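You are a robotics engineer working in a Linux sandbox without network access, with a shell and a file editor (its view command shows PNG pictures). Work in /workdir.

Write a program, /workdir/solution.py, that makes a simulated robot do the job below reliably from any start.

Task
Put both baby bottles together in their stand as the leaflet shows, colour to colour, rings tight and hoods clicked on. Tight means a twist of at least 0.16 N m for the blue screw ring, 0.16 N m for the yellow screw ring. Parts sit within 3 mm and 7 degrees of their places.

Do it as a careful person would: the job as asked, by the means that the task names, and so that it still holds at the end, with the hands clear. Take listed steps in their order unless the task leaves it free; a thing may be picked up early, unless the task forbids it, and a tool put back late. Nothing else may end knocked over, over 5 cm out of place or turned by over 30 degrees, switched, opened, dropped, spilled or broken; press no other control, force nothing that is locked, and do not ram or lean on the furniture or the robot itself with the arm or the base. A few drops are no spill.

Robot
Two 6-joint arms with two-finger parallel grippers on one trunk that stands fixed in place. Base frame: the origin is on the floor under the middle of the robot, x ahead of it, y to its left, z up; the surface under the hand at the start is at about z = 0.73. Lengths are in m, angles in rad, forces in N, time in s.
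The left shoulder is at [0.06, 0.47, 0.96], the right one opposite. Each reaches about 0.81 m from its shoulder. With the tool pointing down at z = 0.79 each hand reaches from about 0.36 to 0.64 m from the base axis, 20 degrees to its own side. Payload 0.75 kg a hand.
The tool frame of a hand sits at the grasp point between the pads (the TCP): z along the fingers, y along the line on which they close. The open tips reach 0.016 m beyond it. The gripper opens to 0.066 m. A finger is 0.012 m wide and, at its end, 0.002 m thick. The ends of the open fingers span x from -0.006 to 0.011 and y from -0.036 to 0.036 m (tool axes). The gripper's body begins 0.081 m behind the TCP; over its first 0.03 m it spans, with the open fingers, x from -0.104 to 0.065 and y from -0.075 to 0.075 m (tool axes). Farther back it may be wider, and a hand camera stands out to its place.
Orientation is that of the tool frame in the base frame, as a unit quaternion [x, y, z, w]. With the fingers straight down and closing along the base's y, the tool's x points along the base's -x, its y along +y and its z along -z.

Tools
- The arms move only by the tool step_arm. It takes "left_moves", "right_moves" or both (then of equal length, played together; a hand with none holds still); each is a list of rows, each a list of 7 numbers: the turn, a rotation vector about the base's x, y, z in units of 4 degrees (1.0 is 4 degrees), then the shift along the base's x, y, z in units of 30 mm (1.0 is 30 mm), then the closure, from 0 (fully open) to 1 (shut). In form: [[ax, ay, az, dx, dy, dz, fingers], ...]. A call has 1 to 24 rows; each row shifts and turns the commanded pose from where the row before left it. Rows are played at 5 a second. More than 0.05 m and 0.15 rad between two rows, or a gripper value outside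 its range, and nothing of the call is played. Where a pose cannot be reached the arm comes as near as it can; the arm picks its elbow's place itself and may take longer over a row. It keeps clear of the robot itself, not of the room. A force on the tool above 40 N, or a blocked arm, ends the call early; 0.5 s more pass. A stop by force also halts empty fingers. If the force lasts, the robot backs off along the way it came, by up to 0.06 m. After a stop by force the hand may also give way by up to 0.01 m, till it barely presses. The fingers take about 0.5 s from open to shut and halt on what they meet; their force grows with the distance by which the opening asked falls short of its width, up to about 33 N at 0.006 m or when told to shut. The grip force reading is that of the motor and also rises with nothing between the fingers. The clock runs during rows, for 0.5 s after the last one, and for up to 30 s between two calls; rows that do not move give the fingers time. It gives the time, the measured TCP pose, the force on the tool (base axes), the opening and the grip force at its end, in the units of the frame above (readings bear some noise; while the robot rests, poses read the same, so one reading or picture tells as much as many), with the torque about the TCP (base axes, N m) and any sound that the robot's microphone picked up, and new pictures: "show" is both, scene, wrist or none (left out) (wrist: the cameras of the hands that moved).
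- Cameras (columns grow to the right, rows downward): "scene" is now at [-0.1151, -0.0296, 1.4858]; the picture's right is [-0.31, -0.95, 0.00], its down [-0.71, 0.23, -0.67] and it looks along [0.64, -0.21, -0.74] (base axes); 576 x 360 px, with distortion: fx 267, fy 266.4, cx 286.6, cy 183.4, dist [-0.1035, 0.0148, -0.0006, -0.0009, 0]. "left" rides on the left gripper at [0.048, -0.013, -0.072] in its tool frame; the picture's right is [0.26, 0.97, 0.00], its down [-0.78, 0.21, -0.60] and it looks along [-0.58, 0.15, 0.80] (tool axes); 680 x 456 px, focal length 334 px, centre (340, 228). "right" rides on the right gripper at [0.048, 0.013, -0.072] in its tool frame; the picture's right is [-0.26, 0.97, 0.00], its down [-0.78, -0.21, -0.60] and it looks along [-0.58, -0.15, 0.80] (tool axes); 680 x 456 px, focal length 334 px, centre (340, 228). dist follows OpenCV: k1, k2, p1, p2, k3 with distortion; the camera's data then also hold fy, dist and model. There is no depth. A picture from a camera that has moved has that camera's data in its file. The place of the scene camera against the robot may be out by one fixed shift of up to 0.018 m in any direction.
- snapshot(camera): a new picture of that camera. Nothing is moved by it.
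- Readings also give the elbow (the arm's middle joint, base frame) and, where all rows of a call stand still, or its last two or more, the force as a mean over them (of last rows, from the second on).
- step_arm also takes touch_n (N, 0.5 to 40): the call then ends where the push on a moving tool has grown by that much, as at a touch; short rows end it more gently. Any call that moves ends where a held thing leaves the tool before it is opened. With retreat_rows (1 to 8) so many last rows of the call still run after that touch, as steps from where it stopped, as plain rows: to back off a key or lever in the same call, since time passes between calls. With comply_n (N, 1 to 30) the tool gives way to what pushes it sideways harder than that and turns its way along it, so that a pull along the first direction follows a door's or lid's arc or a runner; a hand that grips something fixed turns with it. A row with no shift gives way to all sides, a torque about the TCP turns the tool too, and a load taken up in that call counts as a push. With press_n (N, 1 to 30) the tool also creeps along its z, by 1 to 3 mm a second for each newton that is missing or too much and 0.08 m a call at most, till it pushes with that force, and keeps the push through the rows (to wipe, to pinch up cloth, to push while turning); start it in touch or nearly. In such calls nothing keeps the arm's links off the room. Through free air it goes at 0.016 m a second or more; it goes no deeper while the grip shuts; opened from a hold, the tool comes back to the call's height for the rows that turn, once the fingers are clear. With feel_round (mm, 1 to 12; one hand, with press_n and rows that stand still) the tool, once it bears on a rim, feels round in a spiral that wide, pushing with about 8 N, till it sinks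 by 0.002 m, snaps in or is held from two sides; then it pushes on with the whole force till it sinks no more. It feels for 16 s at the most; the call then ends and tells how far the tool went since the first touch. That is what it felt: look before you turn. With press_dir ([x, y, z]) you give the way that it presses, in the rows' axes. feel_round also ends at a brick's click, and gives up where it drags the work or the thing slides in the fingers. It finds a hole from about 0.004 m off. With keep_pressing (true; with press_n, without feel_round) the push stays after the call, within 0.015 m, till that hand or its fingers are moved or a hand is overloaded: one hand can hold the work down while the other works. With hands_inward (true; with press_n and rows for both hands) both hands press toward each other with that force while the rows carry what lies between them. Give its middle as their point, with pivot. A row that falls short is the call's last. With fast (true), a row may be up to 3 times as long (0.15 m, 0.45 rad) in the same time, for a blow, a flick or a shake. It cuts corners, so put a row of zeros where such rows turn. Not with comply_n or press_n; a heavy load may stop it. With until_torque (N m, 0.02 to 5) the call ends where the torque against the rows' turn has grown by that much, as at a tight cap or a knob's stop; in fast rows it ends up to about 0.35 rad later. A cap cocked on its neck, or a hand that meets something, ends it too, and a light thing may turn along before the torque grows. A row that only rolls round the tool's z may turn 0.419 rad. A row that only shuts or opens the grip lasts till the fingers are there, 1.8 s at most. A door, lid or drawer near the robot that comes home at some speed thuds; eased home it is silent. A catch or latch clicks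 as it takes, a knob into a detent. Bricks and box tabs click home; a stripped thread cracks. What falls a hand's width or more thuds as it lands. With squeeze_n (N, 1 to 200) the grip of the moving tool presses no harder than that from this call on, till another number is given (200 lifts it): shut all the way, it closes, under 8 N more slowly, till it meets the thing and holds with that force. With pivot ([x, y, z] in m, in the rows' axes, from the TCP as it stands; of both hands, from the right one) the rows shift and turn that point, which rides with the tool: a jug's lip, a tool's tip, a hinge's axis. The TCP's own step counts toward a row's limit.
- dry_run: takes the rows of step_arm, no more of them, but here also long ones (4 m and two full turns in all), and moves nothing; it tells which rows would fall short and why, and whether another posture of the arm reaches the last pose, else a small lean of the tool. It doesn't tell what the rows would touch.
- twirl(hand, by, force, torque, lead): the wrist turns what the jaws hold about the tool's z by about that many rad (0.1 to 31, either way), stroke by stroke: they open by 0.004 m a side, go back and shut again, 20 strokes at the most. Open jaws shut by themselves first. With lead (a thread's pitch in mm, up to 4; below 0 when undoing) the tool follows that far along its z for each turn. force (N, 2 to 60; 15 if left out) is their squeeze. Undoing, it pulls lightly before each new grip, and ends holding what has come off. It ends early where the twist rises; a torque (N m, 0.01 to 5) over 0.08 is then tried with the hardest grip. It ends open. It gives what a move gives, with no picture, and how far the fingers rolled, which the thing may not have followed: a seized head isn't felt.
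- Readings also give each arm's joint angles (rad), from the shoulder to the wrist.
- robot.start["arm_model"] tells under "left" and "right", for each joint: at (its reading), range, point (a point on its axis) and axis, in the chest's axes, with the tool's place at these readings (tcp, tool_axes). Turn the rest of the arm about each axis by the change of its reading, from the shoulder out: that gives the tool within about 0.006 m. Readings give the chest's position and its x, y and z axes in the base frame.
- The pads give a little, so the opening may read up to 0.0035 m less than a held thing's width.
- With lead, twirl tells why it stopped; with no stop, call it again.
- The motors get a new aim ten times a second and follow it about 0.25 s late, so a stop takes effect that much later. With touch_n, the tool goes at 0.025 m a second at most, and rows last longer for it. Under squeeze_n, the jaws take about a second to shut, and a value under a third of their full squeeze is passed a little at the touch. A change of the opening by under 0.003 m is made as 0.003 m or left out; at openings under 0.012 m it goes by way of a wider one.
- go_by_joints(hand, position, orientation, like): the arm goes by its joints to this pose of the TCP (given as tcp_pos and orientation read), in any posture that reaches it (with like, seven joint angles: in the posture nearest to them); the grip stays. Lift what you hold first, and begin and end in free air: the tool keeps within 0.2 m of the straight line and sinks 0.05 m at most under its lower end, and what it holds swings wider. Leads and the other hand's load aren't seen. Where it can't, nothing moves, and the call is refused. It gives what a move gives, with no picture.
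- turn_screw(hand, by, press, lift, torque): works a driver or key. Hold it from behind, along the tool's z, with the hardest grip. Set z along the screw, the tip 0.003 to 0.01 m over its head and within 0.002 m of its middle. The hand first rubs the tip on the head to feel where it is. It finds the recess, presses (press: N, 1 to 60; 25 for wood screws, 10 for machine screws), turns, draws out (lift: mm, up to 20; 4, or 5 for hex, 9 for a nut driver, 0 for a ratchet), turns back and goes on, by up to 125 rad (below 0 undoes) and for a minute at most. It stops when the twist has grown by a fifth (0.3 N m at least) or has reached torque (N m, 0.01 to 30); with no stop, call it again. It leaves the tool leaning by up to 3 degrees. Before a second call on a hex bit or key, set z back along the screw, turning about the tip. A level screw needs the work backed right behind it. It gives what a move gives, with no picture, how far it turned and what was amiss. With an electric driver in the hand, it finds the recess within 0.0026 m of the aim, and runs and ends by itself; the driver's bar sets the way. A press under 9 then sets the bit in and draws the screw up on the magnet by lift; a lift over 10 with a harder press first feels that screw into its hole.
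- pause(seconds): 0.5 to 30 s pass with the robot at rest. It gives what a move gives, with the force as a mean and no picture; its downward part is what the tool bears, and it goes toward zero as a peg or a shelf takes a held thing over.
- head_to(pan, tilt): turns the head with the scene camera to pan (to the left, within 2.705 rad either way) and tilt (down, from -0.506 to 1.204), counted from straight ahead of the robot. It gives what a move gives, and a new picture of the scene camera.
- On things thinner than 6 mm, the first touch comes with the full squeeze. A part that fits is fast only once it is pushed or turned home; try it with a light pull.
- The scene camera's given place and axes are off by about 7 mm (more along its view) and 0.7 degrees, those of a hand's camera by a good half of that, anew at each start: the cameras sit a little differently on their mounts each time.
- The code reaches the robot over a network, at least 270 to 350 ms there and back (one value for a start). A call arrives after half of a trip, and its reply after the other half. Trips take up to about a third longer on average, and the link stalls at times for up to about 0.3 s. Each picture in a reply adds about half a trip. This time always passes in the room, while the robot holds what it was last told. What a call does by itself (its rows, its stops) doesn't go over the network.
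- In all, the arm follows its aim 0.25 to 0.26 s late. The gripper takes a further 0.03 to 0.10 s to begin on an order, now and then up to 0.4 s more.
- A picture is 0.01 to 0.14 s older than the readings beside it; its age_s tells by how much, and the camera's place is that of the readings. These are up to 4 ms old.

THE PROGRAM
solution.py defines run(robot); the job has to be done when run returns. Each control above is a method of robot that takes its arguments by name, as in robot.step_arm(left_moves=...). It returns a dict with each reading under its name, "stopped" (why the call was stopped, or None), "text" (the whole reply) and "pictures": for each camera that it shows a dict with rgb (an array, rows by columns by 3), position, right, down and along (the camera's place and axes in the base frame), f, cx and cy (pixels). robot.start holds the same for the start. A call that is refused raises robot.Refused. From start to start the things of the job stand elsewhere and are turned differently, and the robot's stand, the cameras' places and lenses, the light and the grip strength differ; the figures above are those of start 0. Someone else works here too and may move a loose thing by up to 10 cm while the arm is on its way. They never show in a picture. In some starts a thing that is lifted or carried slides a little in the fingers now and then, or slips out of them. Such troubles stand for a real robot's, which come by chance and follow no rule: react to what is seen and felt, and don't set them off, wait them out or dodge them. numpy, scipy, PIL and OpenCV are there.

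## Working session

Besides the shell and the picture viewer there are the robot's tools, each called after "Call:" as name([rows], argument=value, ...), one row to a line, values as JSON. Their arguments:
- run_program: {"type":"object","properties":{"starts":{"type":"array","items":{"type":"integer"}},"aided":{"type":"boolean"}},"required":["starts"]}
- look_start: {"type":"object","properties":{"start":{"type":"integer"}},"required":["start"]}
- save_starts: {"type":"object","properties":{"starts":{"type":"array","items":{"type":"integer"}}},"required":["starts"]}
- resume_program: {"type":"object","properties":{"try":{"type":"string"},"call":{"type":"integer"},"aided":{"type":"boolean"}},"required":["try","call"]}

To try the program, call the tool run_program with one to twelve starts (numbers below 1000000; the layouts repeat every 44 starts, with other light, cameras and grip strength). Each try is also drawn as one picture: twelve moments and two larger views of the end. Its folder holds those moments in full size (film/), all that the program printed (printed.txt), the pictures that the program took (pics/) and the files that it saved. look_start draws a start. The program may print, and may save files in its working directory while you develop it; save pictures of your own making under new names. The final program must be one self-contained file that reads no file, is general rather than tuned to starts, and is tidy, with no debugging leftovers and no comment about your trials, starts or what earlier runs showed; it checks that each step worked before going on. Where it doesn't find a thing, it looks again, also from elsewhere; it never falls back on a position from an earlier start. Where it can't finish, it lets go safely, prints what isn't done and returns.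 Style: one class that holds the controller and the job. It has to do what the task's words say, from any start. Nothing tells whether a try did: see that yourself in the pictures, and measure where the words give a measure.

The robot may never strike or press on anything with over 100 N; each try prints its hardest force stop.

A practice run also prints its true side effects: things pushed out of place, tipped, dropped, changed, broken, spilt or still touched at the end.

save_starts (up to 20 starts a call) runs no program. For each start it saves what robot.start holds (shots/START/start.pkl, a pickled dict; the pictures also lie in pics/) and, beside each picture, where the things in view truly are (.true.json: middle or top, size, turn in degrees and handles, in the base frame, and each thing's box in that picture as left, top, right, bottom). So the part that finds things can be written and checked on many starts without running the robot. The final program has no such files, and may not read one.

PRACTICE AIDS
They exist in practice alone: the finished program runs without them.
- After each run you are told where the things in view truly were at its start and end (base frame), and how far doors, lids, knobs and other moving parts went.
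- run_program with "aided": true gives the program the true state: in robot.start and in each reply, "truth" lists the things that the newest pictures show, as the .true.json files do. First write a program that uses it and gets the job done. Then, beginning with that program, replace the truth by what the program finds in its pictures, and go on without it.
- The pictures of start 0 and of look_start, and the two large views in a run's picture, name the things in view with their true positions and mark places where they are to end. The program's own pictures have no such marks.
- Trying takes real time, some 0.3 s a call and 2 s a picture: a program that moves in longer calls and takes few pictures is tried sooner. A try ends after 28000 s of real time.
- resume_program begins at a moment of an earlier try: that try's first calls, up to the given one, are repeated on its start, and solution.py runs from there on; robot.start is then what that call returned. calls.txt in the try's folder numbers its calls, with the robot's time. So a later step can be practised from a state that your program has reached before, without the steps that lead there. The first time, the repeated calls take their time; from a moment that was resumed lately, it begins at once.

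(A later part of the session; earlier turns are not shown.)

```bash
cd /workdir; cat dev/p2.py
```

```text
class BottleJob:
    """The controller and the job. A step that fails raises RuntimeError; the job then looks again and retries."""

    def __init__(self, robot):
        self.robot, self.reading = robot, robot.start
        self.arms = {hand: SimpleNamespace(calibration=np.zeros(15), aim=forward(hand, self.joints(hand) - SAG),
                                           closure=0.0, load=None, grasp=None) for hand in SHOULDER}
        self.rng = np.random.default_rng(0)
        self.head, self.scene_error = HEAD_POSES[0], np.zeros(6)
        self.board, self.stand = make_thing("board", "green"), make_thing("stand", "white")
        self.loose = [make_thing(kind, "tan" if kind == "teat" else colour) for kind, colour in ORDER]
        self.things = []
        self.stacks = {}
        self.sounds = ""

    # Kinematics

    def joints(self, hand):
        axes = Rotation.from_quat(self.reading[hand + "_orientation"]).as_matrix()
        return inverse(hand, np.array(self.reading[hand + "_tcp_pos"]), axes)

    def tool(self, hand, q=None, calibration=None):
        """The true pose of the tool at these joint readings."""
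        c = self.arms[hand].calibration if calibration is None else calibration
        p, axes = forward(hand, (self.joints(hand) if q is None else q) + c[:6])
        return p + c[12:], axes

    def camera(self, hand, q, calibration=None):
        c = self.arms[hand].calibration if calibration is None else calibration
        offset, mount = camera_mount(hand)
        return compose(self.tool(hand, q, c), (offset + c[6:9], turn(c[9:12]) @ mount))

    def joints_for(self, hand, pose):
        c = self.arms[hand].calibration
        return inverse(hand, pose[0] - c[12:], pose[1]) - c[:6]

    def line(self, hand, pose, step=0.03, start=None):
        """Joint waypoints along a straight line of the tool."""
        p, axes = start or self.tool(hand)
        shift, rotation = pose[0] - p, turn_of(pose[1] @ axes.T)
        count = int(max(1, np.ceil(np.linalg.norm(shift) / step), np.ceil(np.linalg.norm(rotation) / 0.1)))
        return [self.joints_for(hand, (p + shift * t, turn(rotation * t) @ axes)) for t in np.arange(1, count + 1) / count]

    @staticmethod
    def sweep(hand, start, end):
        """Joint waypoints along a straight line of the joints."""
        poses = [forward(hand, start + (end - start) * t) for t in np.linspace(0, 1, 9)]
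        need = max(max(np.linalg.norm(b[0] - a[0]) / 0.028, np.linalg.norm(turn_of(b[1] @ a[1].T)) / 0.11)
                   for a, b in zip(poses, poses[1:]))
        count = int(np.ceil(8 * need)) or 1
        return [start + (end - start) * (i + 1) / count for i in range(count)]

    # Room to move

    def ground(self, points):
        on_board = (abs((points - self.board.p) @ self.board.R)[..., :2] < self.board.shape.half).all(-1)
        return np.where(on_board, BOARD_Z, TABLE_Z)

    def others(self, *ignored):
        return [thing for thing in self.things if not any(thing is other for other in (self.board, *ignored))]

    def room(self, pose, obstacles, extra=()):
        """The least distance of the open gripper, and of extra points on it, from the table, the leaflet and the obstacles."""
        local = np.vstack([GRIPPER, *extra])
        points = local @ pose[1].T + pose[0]
        over = points[:, 2] - self.ground(points)
        over += np.where(local[:, 2] > -0.01, np.minimum(4 * over, 0.012), 0)
        before_leaflet = self.board.p[0] + 0.23 + 0.6 * (points[:, 2] - TABLE_Z) - points[:, 0]
        near = [thing for thing in obstacles if np.linalg.norm(thing.p - pose[0]) < 0.35]
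        return min(over.min(), before_leaflet.min() + 0.01, *(distance_to(thing, points) for thing in near))

    def load_points(self, hand):
        arm = self.arms[hand]
        return [arm.load.shape.hull @ arm.grasp[1] + invert(arm.grasp)[0]] if arm.load else []

    def strain(self, hand, pose):
        """How awkward a pose is for the arm; infinite where it can't take it."""
        reach = np.linalg.norm(pose[0] - self.arms[hand].calibration[12:] - HAND * pose[1][:, 2] - SHOULDER[hand])
        if reach > REACH:
            return np.inf
        q = self.joints_for(hand, pose)
        if (q < JOINT_RANGE[0]).any() or (q > JOINT_RANGE[1]).any():
            return np.inf
        return 8 * max(0, reach - 0.56) + 0.6 * max(0, 0.6 - q[4]) + 0.1 * abs(q[3]) + 0.1 * abs(q[5])

    def effort(self, hand, pose, rise, obstacles, limit=3.0):
        """The cost of coming down to a pose from that far above it; infinite beyond the limit."""
        cost = (np.pi - tilt_of(pose[1])) ** 2
        for height in (0, rise):
            cost += self.strain(hand, raised(pose, height)) / 2 if cost < limit else np.inf
        if cost < limit:
            room = min(self.room(raised(pose, height), obstacles) for height in (0, 0.025))
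            cost += 60 * max(0, 0.015 - room) if room > 0.004 else np.inf
        return cost if cost < limit else np.inf

    # Motion

    def command_for(self, hand, q, press=0.0):
        """The pose to ask for so that the soft joints rest at q and press down with that force."""
        give = jacobian(hand, q)[2] * press / STIFFNESS if press else 0
        return forward(hand, q - SAG - give)

    def follow(self, hand, path, rest=0, press=0.0, **options):
        """Plays joint waypoints, then that many rows at rest."""
        arm, rows = self.arms[hand], []
        for q, force in zip(path, np.broadcast_to(press, len(path))):
            (p, axes), arm.aim = arm.aim, self.command_for(hand, q, force)
            row = np.r_[turn_of(arm.aim[1] @ axes.T), arm.aim[0] - p]
            count = 1 + int(max(np.linalg.norm(row[:3]) / 0.145, np.linalg.norm(row[3:]) / 0.048))
            rows += [[*(row / count / np.repeat([np.radians(4), 0.03], 3)).tolist(), arm.closure]] * count
        rows += [[0.0] * 6 + [arm.closure]] * rest
        for first in range(0, len(rows), 24):
            self.reading = self.robot.step_arm(**{hand + "_moves": rows[first:first + 24]}, **options)
            self.log(hand)  #D
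            self.sounds += " ".join(line for line in self.reading["text"].splitlines() if line.startswith("heard"))
            if self.reading["stopped"] or "out of reach" in self.reading["text"]:
                arm.aim = forward(hand, self.joints(hand))
                raise RuntimeError(f"the {hand} arm stopped short: {self.reading['stopped'] or 'out of reach'}")

    def grip(self, hand, closure, **options):
        self.arms[hand].closure = closure
        self.follow(hand, [], rest=1, **options)
        return self.reading[hand + "_gripper_width"]

    def trim(self, hand, pose, point=np.zeros(3), gain=1.0):
        """Takes the tool's miss of a pose as an error of the command; gives the miss at a point of the tool."""
        arm, (p, axes), (now, now_axes) = self.arms[hand], pose, self.tool(hand)
        miss = p + axes @ point - now - now_axes @ point
        rotation = turn_of(axes @ now_axes.T)
        rotation *= gain * (np.linalg.norm(rotation) > 0.012)
        arm.aim = arm.aim[0] - gain * miss + np.cross(rotation, axes @ point), turn(-rotation) @ arm.aim[1]
        return miss

    def settle(self, hand, pose, point=np.zeros(3), within=0.001, tries=5):
        """Comes down to a pose, always the same way for the joints' friction, till a point of the tool is in place."""
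        arm = self.arms[hand]
        p, axes = self.tool(hand, self.joints_for(hand, pose) - RUN_UP)
        back = p - pose[0] + HAND * (pose[1] - axes)[:, 2]
        start = pose[0] + 0.025 * back / back[2] + 0.01 * unit(np.cross(UP, pose[0] - SHOULDER[hand])), pose[1]
        corner = pose[0] + 0.014 * back / back[2], pose[1]
        for attempt in range(tries):
            path = self.line(hand, start, 0.015)
            self.follow(hand, path + path[-1:] + self.line(hand, corner, 0.004, start) + self.line(hand, pose, 0.0025, corner), 1)
            miss = self.trim(hand, pose, point, 0)
            askew = np.linalg.norm(turn_of(pose[1] @ self.tool(hand)[1].T))
            self.note(f"      settle {attempt} miss {np.round(miss * 1000, 1)} {askew:.3f}")  #D
            if np.linalg.norm(miss[:2]) < within and abs(miss[2]) < 0.003 and askew < 0.02:
                arm.aim = arm.aim[0] - miss[2] * UP, arm.aim[1]
                return
            self.trim(hand, pose, point, 0.7 if attempt else 1.0)
        if np.linalg.norm(miss) > 0.006:
            raise RuntimeError(f"the {hand} hand doesn't come to its place")

    def travel(self, hand, goal):
        """Goes to a pose in free air, no higher than the things on the way ask for."""
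        start, extra, obstacles = self.tool(hand), self.load_points(hand), self.others(self.arms[hand].load)
        wanted = min(0.022, self.room(goal, obstacles, extra) - 0.003)
        for lift in np.arange(0, 0.3, 0.02):
            first = raised(start, lift)
            last = raised(goal, max(0, first[0][2] - goal[0][2]) if lift else 0)
            across = self.sweep(hand, self.joints_for(hand, first), self.joints_for(hand, last))
            if all(self.room(pose, obstacles, extra) > wanted for pose in [first] + [self.tool(hand, q) for q in across]):
                break
        else:
            raise RuntimeError(f"the {hand} hand finds no free way")
        rise = self.line(hand, first, 0.015, start) if lift else []
        descent = self.line(hand, goal, 0.02, last) if last[0][2] > goal[0][2] else []
        self.follow(hand, rise + rise[-1:] + across + across[-1:] * 2 + descent, rest=1)
        if np.linalg.norm(self.tool(hand)[0] - goal[0]) > 0.04:
            raise RuntimeError(f"the {hand} hand was held up on its way")

    def park(self, hand):
        if np.linalg.norm(self.tool(hand)[0] - PARK[hand]) > 0.04:
            self.travel(hand, (PARK[hand], tool_axes(0, 0)))

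    def make_way_for(self, hand):
        self.park("left" if hand == "right" else "right")

    # Seeing

    def scene_view(self):
        self.reading = self.robot.head_to(pan=self.head[0], tilt=self.head[1])
        picture = self.reading["pictures"]["scene"]
        rgb = np.asarray(picture["rgb"])
        view = SimpleNamespace(hand=None, f=2 * picture["f"], centre=np.array(rgb.shape[1::-1]) - 0.5, error=self.scene_error)
        lens = np.array([[picture["f"], 0, picture["cx"] - 0.5], [0, picture.get("fy", picture["f"]), picture["cy"] - 0.5], [0, 0, 1]])
        straight = np.array([[view.f, 0, view.centre[0]], [0, view.f, view.centre[1]], [0, 0, 1]])
        lookup = cv2.initUndistortRectifyMap(lens, np.array(picture.get("dist", np.zeros(5)), float), None, straight,
                                             (2 * rgb.shape[1], 2 * rgb.shape[0]), cv2.CV_32FC1)
        view.given = np.array(picture["position"]), self.camera_axes(picture)
        return self.develop(view, cv2.remap(rgb, *lookup, cv2.INTER_CUBIC))

    def hand_view(self, hand):
        self.follow(hand, [], rest=1, show="wrist")
        picture = self.reading["pictures"][hand]
        view = SimpleNamespace(hand=hand, f=picture["f"], centre=np.array([picture["cx"], picture["cy"]]) - 0.5, error=np.zeros(6))
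        view.q = inverse(hand, np.array(self.reading[hand + "_tcp_pos"]), self.camera_axes(picture) @ camera_mount(hand)[1].T)
        return self.develop(view, np.asarray(picture["rgb"]))

    @staticmethod
    def camera_axes(picture):
        return Rotation.from_matrix(np.column_stack([picture["right"], picture["down"], picture["along"]])).as_matrix()

    def develop(self, view, rgb):
        self.keep(view, rgb)  #D
        view.image = (cv2.GaussianBlur(rgb.astype(np.float32), (0, 0), 0.7) * 100).astype(np.uint16)
        view.maps = colour_maps(rgb)
        self.aim_view(view)
        return view

    def aim_view(self, view):
        p, axes = self.camera(view.hand, view.q) if view.hand else view.given
        view.p, view.R = p + view.error[:3], turn(view.error[3:]) @ axes

    def look_around(self, hand, points):
        """A picture of each point that the hand can get a view of, each from another side."""
        self.make_way_for(hand)
        views = []
        for point in points:
            for _ in range(200):
                heading = bearing(hand, point) + self.rng.uniform(-0.7, 0.7)
                axes = tool_axes(heading, self.rng.uniform(-0.1, 0.55)) @ about_z(self.rng.choice([-1.4, -0.7, 0, 0, 0.7, 1.4]))
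                sight = axes @ [self.rng.uniform(-0.5, -0.25), self.rng.uniform(-0.2, 0.2), 1]
                offset = axes @ camera_mount(hand)[0]
                height = max(0.92, point[2] + 0.1) + self.rng.uniform(0, 0.06)
                pose = point + sight * (height + offset[2] - point[2]) / sight[2] - offset, axes
                if self.strain(hand, pose) < 0.45 and self.room(pose, self.others()) > 0.035:
                    self.travel(hand, pose)
                    views.append(self.hand_view(hand))
                    break
        return views

    def look_beside(self, hand, pose):
        """Two pictures of what lies under a pose, past the fingers and their load."""
        across = unit(pose[1][:, 1] * [1, 1, 0])
        backward = np.cross(UP, across) * (0.015 + 0.1 * pose[1][2, 0])
        obstacles, views = self.others(self.arms[hand].load), []
        for side in (1, -1, 0.5, -0.5, 0):
            choices = [(pose[0] + 0.065 * side * across + backward + lift * UP, pose[1]) for lift in np.arange(0, 0.1, 0.015)]
            free = [p for p in choices if self.strain(hand, p) < np.inf and self.room(p, obstacles, self.load_points(hand)) > 0.018]
            if free and len(views) < 2:
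                self.travel(hand, free[0])
                views.append(self.inspect(hand) if self.arms[hand].load else self.hand_view(hand))
        return views or [self.hand_view(hand)]

    def adjust(self, matches, things, calibrate=False):
        """One Gauss-Newton step on the things' poses and, if asked, on the arms' calibration and each view's own error."""
        matches = [match for match in matches if match is not None and len(match.points)]
        views = list({id(match.view): match.view for match in matches}.values()) if calibrate else []
        column, spreads, misses = {}, [], []

        def add(key, spread, miss):
            column[key] = slice(len(spreads), len(spreads) + len(spread))
            spreads.extend(spread)
            misses.extend(miss)

        for thing in things:
            p, axes, spread = thing.prior
            rotation = turn_of(turn_between(axes[:, 2], thing.R[:, 2]) if thing.shape.round else thing.R @ axes.T)
            add(id(thing), spread, np.r_[(thing.p - p) @ thing.R, rotation @ thing.R])
        for hand in self.arms if calibrate else ():
            add(hand, CALIBRATION_SPREAD, self.arms[hand].calibration)
        for view in views:
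            add(id(view), np.repeat((0.0003, 0.001) if view.hand else (0.015, 0.015), 3), view.error)
        normal = np.diag(np.array(spreads) ** -2.0)
        gradient = normal @ misses
        motions = {}
        for view in views:
            motion = np.zeros((6, len(spreads)))
            motion[:, column[id(view)]] = np.eye(6)
            if view.hand:
                p, axes = self.camera(view.hand, view.q)
                for i, d in enumerate(np.eye(15) * 1e-5):
                    moved, turned = self.camera(view.hand, view.q, self.arms[view.hand].calibration + d)
                    motion[:, column[view.hand].start + i] = np.r_[moved - p, turn_of(turned @ axes.T)] / 1e-5
            motions[id(view)] = twist_about(view.p, np.eye(3)) @ motion
        for match in matches:
            motion = -motions[id(match.view)] if calibrate else np.zeros((6, len(spreads)))
            motion[:, column[id(match.thing)]] = twist_about(match.thing.p, match.thing.R)
            square, slope = twist_equations(match)
            used = np.flatnonzero(motion.any(0))
            normal[np.ix_(used, used)] += motion[:, used].T @ square @ motion[:, used]
            gradient += motion.T @ slope
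        step = -np.linalg.solve(normal, gradient)
        for thing in things:
            change = step[column[id(thing)]]
            thing.p, thing.R = thing.p + thing.R @ change[:3], thing.R @ turn(change[3:])
        for hand in self.arms if calibrate else ():
            self.arms[hand].calibration = self.arms[hand].calibration + step[column[hand]]
        for view in views:
            view.error = view.error + step[column[id(view)]]
            self.aim_view(view)

    def fit(self, views, things, distances=(), spans=(10, 6, 4, 3, 2), calibrate=False):
        """Fits the things to the pictures, by colour within the distances, then by edges within the spans.

        Gives the share of each one's outline that the pictures confirm."""
        for distance in distances:
            matches = [match_blob(view, thing, self.things, distance) for view in views for thing in things]
            for _ in range(6 if calibrate else 3):
                self.adjust(matches, things, calibrate)
            for view in views:
                self.aim_view(view)
        for span in spans:
            matches = [match_edges(view, thing, self.things, span) for view in views for thing in things]
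            for _ in range(3):
                self.adjust(matches, things, calibrate)
        own = [[match for match in matches if match is not None and match.thing is thing] for thing in things]
        return [sum(match.confirmed for match in some) / max(30, sum(match.expected for match in some)) for some in own]

    def refine(self, thing, views, shift, tilt):
        """Fits a thing that should be near its pose, searching ever wider till it fits well; gives the best share."""
        set_prior(thing, shift, tilt)
        fits = []
        for distances, spans in (((), (8, 5, 3, 2)), ((), (24, 16, 10, 6, 4, 3, 2)), ((0.012,), (12, 8, 5, 3, 2))):
            thing.p, thing.R = thing.prior[:2]
            fits.append((*self.fit(views, [thing], distances, spans), thing.p, thing.R))
            if fits[-1][0] > 0.85:
                break
        share, thing.p, thing.R = max(fits, key=lambda fit: fit[0])
        return share

    def knows(self, thing):
        return any(thing is other for other in self.things)

    def forget(self, thing):
        self.things = [other for other in self.things if other is not thing]

    def near_edge(self, p):
        outside = (abs((p - self.board.p) @ self.board.R)[:2] - self.board.shape.half).max()
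        return abs(outside) < 0.03

    def guesses(self, view, thing, attitudes):
        """Poses on the table at which the thing would explain a patch of its colour, best first."""
        shape, colour, offset = thing.pieces[-1]
        patches = np.where(covered(view, self.things), 0, view.maps[COLOURS.index(colour)])
        scale = pixels_per_metre(view, on_level(view, view.centre[None], BOARD_Z)[0].clip([0.2, -0.5, 0], [0.6, 0.3, 1]))
        step = max(3, int(0.014 * scale))
        rows, columns = np.nonzero(cv2.blur(patches, (3 * step, 3 * step))[::step, ::step] > 50)
        pixels = np.column_stack([columns, rows]) * step
        found = []
        for axes in attitudes:
            middle = axes @ (offset + UP * shape.height / 2)
            foot = -(shape.hull @ axes[2]).min() if thing.shape.round else 0
            places = on_level(view, pixels, BOARD_Z + foot + middle[2])
            for pixel, place in zip(pixels, places):
                if (place[:2] > WORK_AREA[0]).all() and (place[:2] < WORK_AREA[1]).all():
                    level = self.ground(place) + foot + middle[2]
                    thing.p, thing.R = on_level(view, pixel[None], level)[0] - middle, axes
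                    match = match_blob(view, thing, self.things, 0.009)
                    if match is not None:
                        p = on_level(view, (pixel + match.shift)[None], level)[0] - middle
                        found.append((match.score * min(1, match.count / 30), p, axes))
        best = []
        for _, p, axes in sorted(found, key=lambda guess: -guess[0]):
            if len(best) < 3 and all(np.linalg.norm(p - a) > 0.015 or np.linalg.norm(axes - b) > 0.9 for a, b in best):
                best.append((p, axes))
        return best

    def locate(self, thing, views):
        """Fits a thing that is roughly placed; one that seems to stand flat is set on what it stands on."""
        flat = not thing.shape.round or (not any(view.hand for view in views) and tilt_of(thing.R) < 0.01)
        set_prior(thing, [0.012, 0.012, 0.0005 if flat else 0.005], 0.003 if flat else 0.25)
        share, = self.fit(views, [thing], (0.012,), (12, 8, 6, 4, 3, 2))
        if not flat and tilt_of(thing.R) < 0.07 and abs(lowest(thing) - self.ground(thing.p)) < 0.004:
            thing.p, thing.R = np.r_[middle_of(thing)[:2], self.ground(thing.p)], np.eye(3)
            set_prior(thing, [0.003, 0.003, 0.0003], 0.001)
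            share, = self.fit(views, [thing], spans=(4, 3, 2))
        return share

    def search(self, thing, views, enough, fallen=False):
        """Looks for a thing among what the known things don't explain, and adds it to them if it is found."""
        self.forget(thing)
        attitudes = [about_z(a) for a in SPINS] if thing.kind == "stand" else [np.eye(3)]
        if fallen:
            attitudes += [about_z(a) @ about_y(tilt) for tilt in PARTS[thing.kind].rests for a in SPINS[::2 if tilt < 3 else 24]]
        best, before = (0, thing.p, thing.R), (thing.p, thing.R)
        for view in views:
            for thing.p, thing.R in self.guesses(view, thing, attitudes):
                share = self.locate(thing, views)
                self.note(f"      guess {thing.name} {share:.2f} {np.round(thing.p, 3)} {tilt_of(thing.R):.2f}")  #D
                best = max(best, (share, thing.p, thing.R), key=lambda fit: fit[0])
                if share > 0.88:
                    break
            if best[0] > 0.8:
                break
        thing.p, thing.R = best[1:] if best[0] > enough else before
        if best[0] > enough:
            self.things.append(thing)
        return best[0] > enough

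    def search_missing(self, views):
        for enough, fallen in ((0.78, False), (0.55, True)):
            for part in self.loose:
                if not self.knows(part):
                    self.search(part, views, enough, fallen)

    def find_board(self, scene):
        rows, columns = np.nonzero(cv2.erode(scene.maps[COLOURS.index("green")], np.ones((3, 3), np.uint8)) > 150)
        points = on_level(scene, np.column_stack([columns, rows]), BOARD_Z)[:, :2]
        points = points[(points > WORK_AREA[0]).all(1) & (points < WORK_AREA[1]).all(1)]
        if len(points) < 2000:
            return False
        low, high = np.percentile(points, [0.5, 99.5], axis=0)
        self.board.p, self.board.R = np.r_[(low + high) / 2, TABLE_Z], np.eye(3)
        set_prior(self.board, [0.02, 0.02, 0.0005], 0.002)
        self.fit([scene], [self.board], spans=(20, 12, 6, 3))
        self.things = [self.board]
        return True

    def overview(self, scene):
        if not (self.find_board(scene) and self.search(self.stand, [scene], 0.35)):
            return False
        for part in self.loose:
            self.search(part, [scene], 0.45)
        return True

    def calibrate(self, views, distances):
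        """Fits both arms and all known things to the pictures together, and drops the things that they don't bear out."""
        for thing in self.things:
            level = not thing.shape.round or (tilt_of(thing.R) < 0.05 and not self.near_edge(thing.p))
            set_prior(thing, [0.02, 0.02, 0.0004 if level else 0.006], 0.002 if level else 0.2)
        shares = self.fit(views, self.things, distances, (10, 6, 4, 3, 2) if distances else (4, 3, 2), calibrate=True)
        self.note("calibrate " + " ".join(f"{t.name} {s:.2f}" for t, s in zip(self.things, shares)))  #D
        self.things = [thing for thing, share in zip(self.things, shares) if share > (0.78 if distances else 0.55) or not thing.shape.round]
        return np.median(shares) > 0.5

    def identify(self, scene, views):
        """Calibrates the arms and finds the parts."""
        if not self.calibrate([scene] + views, (0.035, 0.012)):
            return False
        self.search_missing(views)
        self.calibrate([scene] + views, ())
        self.scene_error = scene.error
        for part in self.loose:
            if self.knows(part):
                self.locate(part, views)
        return True

    def survey(self):
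        for hand in self.arms:
            self.travel(hand, (PARK[hand], tool_axes(0, 0)))
        for self.head in HEAD_POSES:
            scene = self.scene_view()
            if not self.overview(scene):
                continue
            views = []
            for hand, side in (("right", -1), ("left", 1)):
                places = np.column_stack([np.resize([0.05, -0.04, 0.1], 9), side * np.linspace(0.24, -0.08, 9), np.full(9, 0.03)])
                views += self.look_around(hand, self.board.p + places)
            self.dump_survey(scene, views)  #D
            if self.identify(scene, views):
                return
            for arm in self.arms.values():
                arm.calibration = np.zeros(15)
            self.park("left")
        raise RuntimeError("the stand and the parts weren't found")
```

```bash
cd /workdir; cat dev/p3.py; cat dev/dbg2.py dev/build.py
```

```text
    def confirms(self, view, thing):
        """Whether the picture shows the thing in its place, or can't show it."""
        match = match_edges(view, thing, self.things, 4)
        self.note(f"      confirm {thing.name} {match and (match.confirmed, match.expected)}")  #D
        return match is None or match.expected < 15 or match.confirmed > 0.45 * match.expected

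    def find_stand(self, views, anywhere=False):
        """Fits the stand with all that stands in it, then each bottle in its socket; tells whether it was found."""
        stand, things = self.stand, self.things
        whole = make_thing("stand", "white", np.r_[stand.p[:2], BOARD_Z], stand.R)
        whole.pieces[1:1] = [(shape, shade, offset + SOCKET_AT[colour])
                             for colour, stack in self.stacks.items() for shape, shade, offset in stack.pieces]
        self.things = [self.board] + self.others(stand, *self.stacks.values())
        share = self.refine(whole, views, [0.006, 0.006, 0.0005], 0.002)
        found = share > 0.58 or anywhere and self.search(whole, views, 0.55)
        self.things = things
        self.note(f"      stand {share:.2f} {found} moved {np.round((whole.p - stand.p) * 1000, 1)} yaw {np.degrees(turn_of(whole.R)[2]):.1f}")  #D
        if found:
            stand.p, stand.R = whole.p, about_z(turn_of(whole.R)[2])
            for colour, stack in self.stacks.items():
                stack.p, stack.R = stand.p + stand.R @ SOCKET_AT[colour], np.eye(3)
                set_prior(stack, [0.0008, 0.0008, 0.0002], 0.001)
                self.fit(views, [stack], spans=(5, 3, 2))
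        self.sketch(views[0], "stand")  #D
        self.sketch(views[-1], "stand")  #D
        return found

    def check_stand(self, views):
        if not self.find_stand(views):
            raise RuntimeError("the stand isn't where it was")

    def review(self):
        """Checks from the head that all things are where they were, and looks for those that aren't."""
        for hand in self.arms:
            self.park(hand)
        scene = self.scene_view()
        for part in self.loose:
            if self.knows(part) and not self.holder(part) and not self.confirms(scene, part):
                self.forget(part)
        if not self.confirms(scene, self.stand):
            self.find_stand([scene], anywhere=True)
            self.check_stand(self.study(self.stand.p))
        self.search_missing([scene])

    def study(self, p, count=3):
        """Pictures of a place from several sides, by the nearer hand."""
        return self.look_around(min(self.arms, key=lambda hand: np.linalg.norm(SHOULDER[hand] - p)), [p] * count)

    def hunt(self, part, colour):
        """Looks for a missing part where it was, in its seat, then all over the table; tells whether it is in its seat."""
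        places = [np.r_[part.p[:2], BOARD_Z], self.seat(part, colour)]
        places += [np.array([x, y, BOARD_Z]) for y in np.linspace(-0.55, 0.35, 5) for x in (0.28, 0.56)]
        for index, place in enumerate(places):
            views = self.study(place, 2)
            if index == 1 and self.on_seat(part, colour, views):
                return True
            self.search_missing(views)
            if self.knows(part):
                return False
        raise RuntimeError(f"the {part.name} wasn't found")

    # Planning

    def holder(self, part):
        return next((hand for hand, arm in self.arms.items() if arm.load is part), None)

    def seat(self, part, colour):
        foot = self.stacks[colour].p if colour in self.stacks else self.stand.p + self.stand.R @ SOCKET_AT[colour]
        return foot + PARTS[part.kind].seat * UP

    def part_for(self, kind, colour):
        parts = [part for part in self.loose if part.kind == kind and part.colour in (colour, "tan")]
        return max(parts, key=lambda part: (bool(self.holder(part)), self.knows(part), part.p @ self.stand.R @ SOCKET_AT[colour]))

    def grips(self, part):
        return [(hand, grasp_of(PARTS[part.kind], lean)) for hand in self.arms for lean in LEANS]

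    def efforts(self, grips, frame, obstacles):
        """For each grip of a part that has this pose, the least effort, and the pose spun about its axis for that."""
        costs, frames = np.full(len(grips), 3.0), [None] * len(grips)
        for turned in (spun(frame, spin) for spin in SPINS):
            for i, (hand, grasp) in enumerate(grips):
                if turned[1][2] @ grasp[1][:, 2] < -0.2:
                    cost = self.effort(hand, compose(turned, grasp), 0.085, obstacles, costs[i])
                    if cost < costs[i]:
                        costs[i], frames[i] = cost, turned
        return np.where(costs < 3, costs, np.inf), frames

    def foresee(self, part):
        """What will stand in the way when it is this part's turn."""
        kinds = list(PARTS)[:list(PARTS).index(part.kind) + 1]
        towers = [make_thing("bottle", colour, self.stand.p + self.stand.R @ at) for colour, at in SOCKET_AT.items()]
        for tower in towers:
            tower.pieces = [(SHAPES[kind], tower.colour, PARTS[kind].seat * UP) for kind in kinds]
        return towers + [thing for thing in self.others(part) if thing.kind not in kinds[:-1]]

    def hemmed_in(self, part):
        """Whether a part can be gripped much better now than at its turn."""
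        if part.shifted or not self.knows(part):
            return False
        now, later = (min(self.efforts(self.grips(part), (part.p, part.R), obstacles)[0])
                      for obstacles in (self.others(part), self.foresee(part)))
        return later > max(0.65, now + 0.2)

    def spots(self, part, lying):
        """Poses on free parts of the board, near both arms, in which to set a part down."""
        grid = [self.board.p + self.board.R @ (x, y, BOARD_Z - TABLE_Z) for x in np.linspace(-0.115, 0.115, 13)
                for y in np.linspace(-0.245, 0.245, 25)]
        room = [min(distance_to(thing, np.array([p + 0.005 * UP])) for thing in self.others(part)) for p in grid]
        remote = [max(np.linalg.norm((p - shoulder)[:2]) for shoulder in SHOULDER.values()) for p in grid]
        order = np.argsort(np.array(remote) - 2 * np.minimum(room, 0.09))
        frames = []
        for i in order:
            if len(frames) < 18 and room[i] > 0.046 and all(np.linalg.norm(grid[i] - p) > 0.035 for p, _ in frames):
                frames.append((np.r_[grid[i][:2], BOARD_Z], np.eye(3)))
        for i in [i for i in order if lying and room[i] > 0.04 + part.shape.height / 2][:8:4]:
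            for axes in (about_z(a) @ about_y(PARTS[part.kind].rests[0]) for a in SPINS[::2]):
                foot = grid[i][:2] - axes[:2, 2] * part.shape.height / 2
                frames.append((np.r_[foot, BOARD_Z - (part.shape.hull @ axes[2]).min()], axes))
        return frames

    def plan(self, part, colour, early):
        """The next move: a hand, its grasp, the part's pose as it is picked up or put down, and whether that is its seat.

        A part goes by way of the board where no single grip serves well, or where it is too early for its seat."""
        grips, holder, seat = self.grips(part), self.holder(part), self.seat(part, colour)
        count, around_seat = len(grips), self.others(part, self.stacks.get(colour))
        if holder:
            first = np.r_[np.full(count, np.inf), 0]
            grips.append((holder, self.arms[holder].grasp))
        else:
            first, starts = self.efforts(grips, (part.p, part.R), around_seat if part.p[2] > 0.8 else self.others(part))
        onward, ends = self.efforts(grips, (seat, np.eye(3)), around_seat)
        rest = onward + (np.inf if early else 0)
        if min(first + rest) > RELAY_EFFORT + 0.6:
            lying = not any(cost < 1.5 and tilt_of(grasp[1]) > 2.1 for cost, (_, grasp) in zip(first, grips))
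            obstacles = self.others(part) + (self.foresee(part)[:2] if early else [])
            tables = [self.efforts(grips, spot, obstacles) for spot in self.spots(part, lying)]
            for costs, frames in tables * 2:
                detour = costs + RELAY_EFFORT + min((costs + onward)[:count])
                ends = [new if better else old for new, old, better in zip(frames, ends, detour < rest)]
                rest, onward = np.minimum(rest, detour), np.minimum(onward, detour)
        i = np.argmin(first + rest)
        if first[i] + rest[i] == np.inf:
            raise RuntimeError(f"no grip brings the {part.name} to its place")
        self.note(f"   plan {part.name}->{colour} {grips[i][0]} lean {np.pi - tilt_of(grips[i][1][1]):.2f} cost {first[i]:.2f}+{rest[i]:.2f} from {np.round(part.p, 3)} to {np.round(ends[i][0], 3)} tilt {tilt_of(ends[i][1]):.2f} early {early}")  #D
        return *grips[i], (ends if holder else starts)[i], ends[i][0] is seat

    def plan_stroke(self, stack):
        """The hand, the grasp and the run of headings that turn a ring farthest with the least lean."""
        strokes = []
        for hand in self.arms:
            spins = bearing(hand, stack.p) + np.arange(13, -14, -1) * 0.135
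            for lean in np.arange(0, 0.85, 0.1):
                grasp = grasp_of(COLLAR, lean)
                costs = np.array([self.effort(hand, compose((stack.p + RING_HOME * UP, about_z(spin)), grasp), 0.04,
                                              self.others(stack), lean ** 2 + 0.55) for spin in spins])
                able = np.flatnonzero(costs < np.inf)
                for run in np.split(able, np.flatnonzero(np.diff(able) > 1) + 1):
                    if len(run) > 6:
                        strokes.append((2 * lean ** 2 + 7 / len(run), hand, grasp, spins[run]))
        if not strokes:
            raise RuntimeError("no hand can turn the ring")
        return min(strokes, key=lambda stroke: stroke[0])[1:]

    # Handling

    def lower(self, hand, pose, height, beyond=0.0):
        """Comes down to a pose from that far above it in short stages; tells whether nothing was in the way."""
        stages = [raised(pose, h) for h in np.linspace(height, 0.002, 2 + int(height / 0.014))]
        for above, below in zip(stages, stages[1:]):
            self.follow(hand, self.line(hand, below, 0.003, above))
            miss = self.trim(hand, below, gain=0.6)
            self.note(f"      lower {(below[0][2] - pose[0][2]) * 1000:.0f} miss {np.round(miss * 1000, 1)} F {self.reading[hand + '_ft_force']} w {self.reading[hand + '_gripper_width']}")  #D
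            if miss[2] < -0.006:
                return False
        self.follow(hand, self.line(hand, raised(pose, -beyond), 0.003, stages[-1]), rest=1)
        self.note(f"      lowered miss {np.round((pose[0] - self.tool(hand)[0]) * 1000, 1)} F {self.reading[hand + '_ft_force']} w {self.reading[hand + '_gripper_width']}")  #D
        return True

    def rise(self, hand, height):
        self.follow(hand, self.line(hand, raised(self.tool(hand), height), 0.008), rest=1)

    def let_go(self, hand):
        """Takes the weight off the hand, opens it and lifts it clear of what it held."""
        arm, tool = self.arms[hand], self.tool(hand)
        part, arm.load = arm.load, None
        self.follow(hand, self.line(hand, tool))
        self.grip(hand, 0.0)
        if part:
            (part.p, part.R), part.squash = compose(tool, invert(arm.grasp)), np.ones(3)
            self.rise(hand, highest(part) + 0.04 - tool[0][2])

    def holds(self, hand):
        load = self.arms[hand].load
        return bool(load) and self.reading[hand + "_gripper_width"] > 0.4 * PARTS[load.kind].width

    def inspect(self, hand):
        """Measures how the held part sits in the fingers; gives the picture."""
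        arm, view = self.arms[hand], self.hand_view(hand)
        part, tool = arm.load, self.tool(hand, view.q)
        if not self.holds(hand):
            raise RuntimeError(f"the {part.name} slipped out of the fingers")
        if part.kind in SOFT:
            part.squash[1] = min(1, (self.reading[hand + "_gripper_width"] + 0.0004) / PARTS[part.kind].width)
        part.p, part.R = compose(tool, invert(arm.grasp))
        share = self.refine(part, [view], [0.003, 0.0005, 0.003], [0.004, PARTS[part.kind].sway])
        self.note(f"      held {share:.2f} w {self.reading[hand + '_gripper_width']} foot {np.round(invert(arm.grasp)[0] * 1000, 1)} -> {np.round(compose(invert(tool), (part.p, part.R))[0] * 1000, 1)} axis {np.round(arm.grasp[1][2], 3)} -> {np.round(tool[1].T @ part.R[:, 2], 3)}")  #D
        self.sketch(view, "held", part)  #D
        if share < 0.58:
            raise RuntimeError(f"the {part.name} isn't seen clearly in the fingers")
        arm.grasp = compose(invert((part.p, part.R)), tool)
        return view

    def confirm_near(self, thing, views):
        """Corrects the pose of a thing that should be about where it was."""
        before, flat = (thing.p, thing.R), tilt_of(thing.R) < 0.03
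        share = self.refine(thing, views, [0.005, 0.005, 0.0005] if flat else 0.004, 0.002 if flat else 0.05)
        self.note(f"      near {thing.name} {share:.2f} moved {np.round((thing.p - before[0]) * 1000, 1)}")  #D
        self.sketch(views[-1], "near")  #D
        if share < 0.5:
            thing.p, thing.R = before
            raise RuntimeError(f"the {thing.name} isn't where it was")

    def close_on(self, hand, hold, pose, axis, tries):
        """Shuts the fingers, again a little up or down the axis while they catch the wrong width; gives the pose that did it."""
        for attempt in range(tries):
            if attempt:
                self.grip(hand, 0.0)
                pose = pose[0] + 0.0015 * np.sign(error) * axis, pose[1]
                self.settle(hand, pose)
            error = self.grip(hand, 1.0, squeeze_n=hold.squeeze) - hold.width
            self.note(f"      gripped {error + hold.width:.4f} {self.reading[hand + '_finger_force']}")  #D
            if -0.008 < error < 0.002:
                return pose
            if error < -0.9 * hold.width:
                break
        raise RuntimeError(f"the {hand} hand's fingers didn't close on their part")

    def pick(self, hand, part, grasp):
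        arm = self.arms[hand]
        height = highest(part) + 0.034 - compose((part.p, part.R), grasp)[0][2]
        self.travel(hand, raised(compose((part.p, part.R), grasp), height + 0.015))
        self.confirm_near(part, [self.hand_view(hand)])
        pose = compose((part.p, part.R), grasp)
        self.settle(hand, raised(pose, height), within=0.002)
        if not self.lower(hand, pose, height):
            raise RuntimeError(f"the {hand} hand met something over the {part.name}")
        self.close_on(hand, PARTS[part.kind], pose, part.R[:, 2], 3 if part.kind == "teat" else 1)
        arm.load, arm.grasp = part, ((self.tool(hand)[0] - part.p) @ part.R * [1, 0, 1], grasp[1])
        self.rise(hand, 0.025)

    def set_down(self, hand, frame):
        pose = compose(frame, self.arms[hand].grasp)
        self.settle(hand, raised(pose, 0.025), within=0.004)
< truncated lines 257-312 >
...e(part, views, 0.0015, 0.05)
        miss = part.p - seat
        self.note(f"   on seat {share:.2f} {np.round(miss * 1000, 1)} tilt {tilt_of(part.R):.3f} {self.true_offset(part, colour)}")  #D
        self.sketch(views[0], "seat")  #D
        if share < 0.65 or np.linalg.norm(miss[:2]) > 0.0028 or abs(miss[2]) > 0.003 or tilt_of(part.R) > 0.07:
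            self.forget(part)
            if len(views) > 1:
                self.search_askew(part, seat, views)
            return False
        self.loose = [other for other in self.loose if other is not part]
        if part.kind == "bottle":
            part.p, part.R = np.r_[middle_of(part)[:2], BOARD_Z + SOCKET_AT[colour][2]], np.eye(3)
            self.stacks[colour] = part
        else:
            self.stacks[colour].pieces.append((part.shape, part.colour, PARTS[part.kind].seat * UP))
            self.forget(part)
        return True

    def search_askew(self, part, seat, views):
        """Looks for a part that hangs crooked on its seat."""
        fits = []
        for axes in [np.eye(3)] + [about_z(a) @ about_y(tilt) for tilt in (0.3, 0.65, 1.0) for a in SPINS[::3]]:
            part.p, part.R = seat + 0.01 * (UP - axes[:, 2]) + 0.003 * UP, axes
            set_prior(part, 0.008, 0.25)
            fits.append((*self.fit(views, [part], (0.015,), (12, 8, 5, 3, 2)), part.p, part.R))
        share, part.p, part.R = max(fits, key=lambda fit: fit[0])
        self.note(f"   askew {share:.2f} {np.round((part.p - seat) * 1000, 1)} tilt {tilt_of(part.R):.3f}")  #D
        if share > 0.6:
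            self.things.append(part)

    # The steps

    def next_part(self, kind, colour):
        """The part to handle now, its bottle's colour, and whether it is only to be moved out of a tight corner."""
        queue = [(self.part_for(*step), step[1], step != (kind, colour)) for step in ORDER[ORDER.index((kind, colour)):]]
        held = [entry for entry in queue if self.holder(entry[0])]
        hemmed = (entry for entry in queue if entry[0].kind != kind and self.hemmed_in(entry[0]))
        return held[0] if held else next(hemmed, queue[0])

    def mount(self, kind, colour):
        """Brings a part to its seat; first moves aside the parts that would be out of reach later."""
        for _ in range(8):
            self.review()
            for part in self.loose:
                if part.kind == kind and part.colour in (colour, "tan") and not self.knows(part) and self.hunt(part, colour):
                    return
            part, bottle, early = self.next_part(kind, colour)
            if not self.holder(part):
                part.shifted |= early
                if tilt_of(part.R) > 0.03 or self.near_edge(part.p):
                    self.locate(part, self.study(middle_of(part)))
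                hand, grasp, (part.p, part.R), _ = self.plan(part, bottle, early)
                self.make_way_for(hand)
                self.pick(hand, part, grasp)
            self.inspect(self.holder(part))
            hand, _, frame, seated = self.plan(part, bottle, early)
            if not seated:
                self.set_aside(hand, frame)
            elif self.deliver(hand, colour, frame[1]):
                return
        raise RuntimeError(f"the {colour} bottle's {kind} isn't in its place")

    def ring_height(self, stack, views):
        """Measures where a bottle is and how high its ring sits on it."""
        self.check_stand(views)
        shape, colour, offset = stack.pieces.pop()
        ring = make_thing("ring", colour, stack.p + offset)
        share = self.refine(ring, views, [0.0005, 0.0005, 0.002], 0.002)
        height = ring.p[2] - stack.p[2] if share > 0.55 else offset[2]
        stack.pieces.append((shape, colour, height * UP))
        self.note(f"   ring {share:.2f} height {offset[2] * 1000:.1f} -> {height * 1000:.1f} {self.true_ring(colour)}")  #D
        return height

    def twist(self, hand, path, press):
        """Plays a part of a stroke; gives the torque against it."""
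        self.follow(hand, path, press=press)
        self.note(f"      turn {len(path)} F {self.reading[hand + '_ft_force']} T {self.reading[hand + '_ft_torque']} w {self.reading[hand + '_gripper_width']} p {np.round(self.tool(hand)[0] * 1000, 1)}")  #D
        return self.reading[hand + "_ft_torque"][2]

    def stroke(self, hand, path, heights, friction):
        """Turns the gripped ring, pressing on it so that the bottle's foot holds against the twist.

        Near home it goes bit by bit and feels the twist. Gives how far it got and whether the ring is tight."""
        press = SCREW_PRESS * np.interp(heights - RING_HOME, [0.001, 0.0015], [1, 0.75])
        last, twists = max(0, (heights > RING_HOME + 0.001).sum() - 1), [0, 0]
        self.twist(hand, path[:1] * 3 + path[:last + 1], np.r_[press[0] * np.arange(1, 4) / 4, press[:last + 1]])
        while last < len(path) - 1 and not (twists[-2] > TWIST and twists[-1] > 1.4 * TWIST):
            first, last = last + 1, min(last + 3, len(path) - 1)
            twists.append(self.twist(hand, path[first:last + 1], press[first:last + 1]) - friction)
        self.follow(hand, [path[last]] * 3, press=press[last] * np.array([2, 1, 0]) / 3)
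        return last, twists[-2] > TWIST and twists[-1] > 1.4 * TWIST

    def tighten(self, colour):
        """Screws a ring down stroke by stroke, always about the same axis, so that the stand doesn't wander."""
        self.review()
        stack = self.stacks[colour]
        hand, grasp, spins = self.plan_stroke(stack)
        self.note(f"   stroke {hand} lean {np.pi - tilt_of(grasp[1]):.2f} spins {spins[0]:.2f} {spins[-1]:.2f}")  #D

        def pose(spin, height):
            return compose((foot + height * UP, about_z(spin)), grasp)

        def path(heights):
            return [self.joints_for(hand, pose(*at)) for at in np.broadcast(spins, heights)]

        foot = stack.p
        height = self.ring_height(stack, self.look_beside(hand, pose(np.median(spins), RING_HOME + 0.06)))
        foot, last, tight = stack.p, 6, False
        self.travel(hand, pose(spins[0], height + 0.05))
        self.settle(hand, pose(spins[0], height + 0.026), within=0.004)
        friction = np.mean([self.twist(hand, path(height + 0.026)[i:i + 2], 0.0) for i in (1, 3, 5)])
        for _ in range(int(10 * np.pi / np.ptp(spins))):
            self.follow(hand, path(height + 0.026)[last::-1])
            self.check_stand([self.hand_view(hand)])
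            self.note(f"   height {height * 1000:.1f} off {np.round((stack.p - foot) * 1000, 1)} {self.true_ring(colour)}")  #D
            if np.linalg.norm((stack.p - foot)[:2]) > 0.004:
                foot = stack.p
            self.settle(hand, pose(spins[0], height), within=0.0012)
            offset = self.close_on(hand, COLLAR, pose(spins[0], height), UP, 4)[0][2] - pose(spins[0], height)[0][2]
            heights = np.maximum(RING_HOME, height - PITCH * (spins[0] - spins) / (2 * np.pi))
            last, tight = self.stroke(hand, path(heights + offset), heights, friction)
            height = heights[last]
            stack.pieces[-1] = (*stack.pieces[-1][:2], height * UP)
            self.grip(hand, 0.0)
            self.rise(hand, 0.055 if tight else 0.02)
            if tight:
                break
        if not tight or self.ring_height(stack, [self.hand_view(hand)]) > RING_HOME + 0.0025:
            raise RuntimeError(f"the {colour} ring isn't tight")

    def click(self, colour):
        """Presses on a hood's top with the shut fingers till it is heard to snap."""
        self.review()
        stack = self.stacks[colour]
        top = SimpleNamespace(low=SHAPES["hood"].height, depth=0.0)
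        grips = [(hand, grasp_of(top, lean)) for hand in self.arms for lean in np.arange(0, 0.85, 0.1)]
        costs, frames = self.efforts(grips, (stack.p + stack.pieces[-1][2], np.eye(3)), self.others(stack))
        if min(costs) == np.inf:
            raise RuntimeError(f"no hand can press the {colour} hood")
        (hand, grasp), (_, axes) = grips[np.argmin(costs)], frames[np.argmin(costs)]
        self.travel(hand, raised(compose((stack.p + stack.pieces[-1][2], axes), grasp), 0.035))
        self.check_stand([self.hand_view(hand)])
        pose = compose((stack.p + stack.pieces[-1][2], axes), grasp)
        self.grip(hand, 1.0, squeeze_n=200)
        self.settle(hand, raised(pose, 0.008))
        self.lower(hand, pose, 0.008)
        q, force = self.joints_for(hand, pose), 0.0
        while "snap" not in self.sounds and force < 36:
            force += 6
            self.follow(hand, [q] * 3, press=force - np.array([4, 2, 0]))
            self.note(f"      press {force} F {self.reading[hand + '_ft_force']} p {np.round((self.tool(hand)[0] - pose[0]) * 1000, 1)}")  #D
        self.follow(hand, [q] * 4, press=force * np.arange(3, -1, -1) / 4)
        self.rise(hand, 0.04)
        self.grip(hand, 0.0)
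        if "snap" not in self.sounds:
            raise RuntimeError(f"the {colour} hood didn't click")
        self.check_stand([self.hand_view(hand)])

    # The job

    def back_off(self, unload):
        """Opens the hands that carry nothing, sets down what they carry if asked to, and takes them out of the way."""
        for hand, arm in self.arms.items():
            if arm.load and not self.holds(hand):
                arm.load.squash = np.ones(3)
                self.forget(arm.load)
                arm.load = None
            if arm.closure and not arm.load:
                self.let_go(hand)
        for hand, arm in self.arms.items():
            if arm.load and unload:
                self.unload(hand)
            self.park(hand)

    def attempt(self, step, *arguments):
        for failures in range(6):
            try:
                if failures:
                    self.back_off(unload=failures > 1)
                return step(*arguments)
            except (RuntimeError, self.robot.Refused) as trouble:
                print(f"Trouble: {trouble}")
                self.note(f"  !! {trouble} t={self.reading['t']} calls={self.calls}")  #D
        raise RuntimeError("it failed again and again")

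    def run(self):
        steps = [("look at the table", self.survey)]
        for kind, colour in ORDER:
            steps.append((f"put the {kind} for the {colour} socket in place", self.mount, kind, colour))
            if kind == "ring":
                steps.append((f"tighten the {colour} ring", self.tighten, colour))
            if kind == "hood":
                steps.append((f"click the {colour} hood on", self.click, colour))
        try:
            while steps:
                self.checkpoint(steps)  #D
                self.attempt(*steps[0][1:])
                steps.pop(0)
        except RuntimeError:
            print("Not done: " + "; ".join(step[0] for step in steps))
        try:
            self.attempt(self.back_off, True)
        except RuntimeError:
            print("Not done: clear the hands")
        if not steps:
            print("Both bottles are together in the stand.")


def run(robot):
    BottleJob(robot).run()
import pickle, time, os, copy
np.set_printoptions(linewidth=200, suppress=True, legacy="1.25")
TRUE_NAME={'bottle':'baby bottle','ring':'screw ring','hood':'bottle hood','teat':'bottle teat','stand':'bottle stand','board':'draining board'}
def _note(self, text):
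    with open("notes.txt", "a") as f: print(text, file=f)
def _log(self, hand):
    self.calls = getattr(self, "calls", 0) + 1
    r = self.reading
    if r["stopped"] or "heard" in r["text"]:
        self.note(f"   ! t={r['t']} call {self.calls} {r['stopped']} {[l for l in r['text'].splitlines() if l.startswith('heard')]}")
def _keep(self, view, rgb):
    if view.hand is None: self.calls = getattr(self, "calls", 0) + 1
    view.png = cv2.imencode(".png", rgb, [cv2.IMWRITE_PNG_COMPRESSION, 1])[1]
    view.truth = self.reading.get("truth"); view.t = self.reading.get("t"); view.call = self.calls
    self.truth = view.truth
def _slim(v): return SimpleNamespace(**{k: x for k, x in vars(v).items() if k not in ("image", "maps")})
def _dump_survey(self, scene, views):
    pickle.dump((_slim(scene), [_slim(v) for v in views]), open("survey.pkl", "wb"))
    if getattr(self, "only_survey", False): raise SystemExit
def _true(self, kind, colour, p):
    c = [x for x in self.truth or [] if x['name'].endswith(TRUE_NAME[kind]) and (kind in ('teat','stand','board') or x['name'].startswith(colour))]
    return min(c, key=lambda x: np.linalg.norm(np.array(x['centre']) - p)) if c else None
def _true_offset(self, part, colour):
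    a = _true(self, part.kind, part.colour, middle_of(part))
    b = _true(self, 'stand' if part.kind == 'bottle' else 'bottle', colour, part.p)
    if not (a and b): return ''
    at = about_z(np.radians(b['yaw'] + 90)) @ SOCKET_AT[colour] if part.kind == 'bottle' else 0
    return f"TRUE d {np.round((np.array(a['centre']) - b['centre'] - at)[:2] * 1000, 1)} z {a['foot_top_z'][0]} tilt {a['tilt']} mine z {part.p[2]:.4f}"
def _true_ring(self, colour):
    a, b, s = _true(self, 'ring', colour, 0), _true(self, 'bottle', colour, 0), _true(self, 'stand', colour, 0)
    return f"TRUE z {a['foot_top_z'][0]} rel {(a['yaw'] - b['yaw']) % 360:.0f} bottle {b['yaw']} {b['centre']} stand yaw {s and s['yaw']}" if a and b else ''
def _sketch(self, view, tag, part=None):
    os.makedirs("dbg", exist_ok=True)
    state = {k: v for k, v in vars(self).items() if k in ("things", "arms", "stand", "stacks", "loose", "board")}
    pickle.dump((_slim(view), state), open(f"dbg/{view.call:04d}_{tag}.pkl", "wb"))
def _checkpoint(self, steps):
    if hasattr(self, "resume_steps"):
        del steps[:len(steps) - self.__dict__.pop("resume_steps")]
    self.calls = getattr(self, "calls", 0)
    self.note(f"== {steps[0][0]}  call {self.calls} t={self.reading['t']} cpu {time.process_time():.0f}")
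    os.makedirs("dbg", exist_ok=True)
    pickle.dump({k: v for k, v in vars(self).items() if k not in ("robot", "reading")} | {"resume_steps": len(steps)}, open(f"dbg/cp_{self.calls}.pkl", "wb"))
    if len(steps) <= getattr(self, "stop_at", 0): raise SystemExit
for _n in ("note", "log", "keep", "dump_survey", "true_offset", "true_ring", "sketch", "checkpoint"):
    setattr(BottleJob, _n, globals()["_" + _n])
def resume(robot, path, stop_at=0):
    J = BottleJob(robot); J.__dict__.update(pickle.load(open(path, "rb"))); J.stop_at = stop_at
    try: J.run()
    except SystemExit: pass
import sys, re, os
d='/workdir/dev/'
parts=[open(d+f).read() for f in ('p1.py','p2.py','p3.py') if os.path.exists(d+f)]
s=''.join(parts)
open(d+'job.py','w').write(s+'\n\n'+open(d+'dbg2.py').read())
clean=''.join(l for l in s.splitlines(True) if not l.rstrip().endswith('#D'))
open(d+'clean.py','w').write(clean)
if len(sys.argv)>1:
    if sys.argv[1]=='clean': open('/workdir/solution.py','w').write(clean)
    else: open('/workdir/solution.py','w').write(open(d+'job.py').read()+(open(d+sys.argv[1]).read() if sys.argv[1]!='debug' else ''))
```

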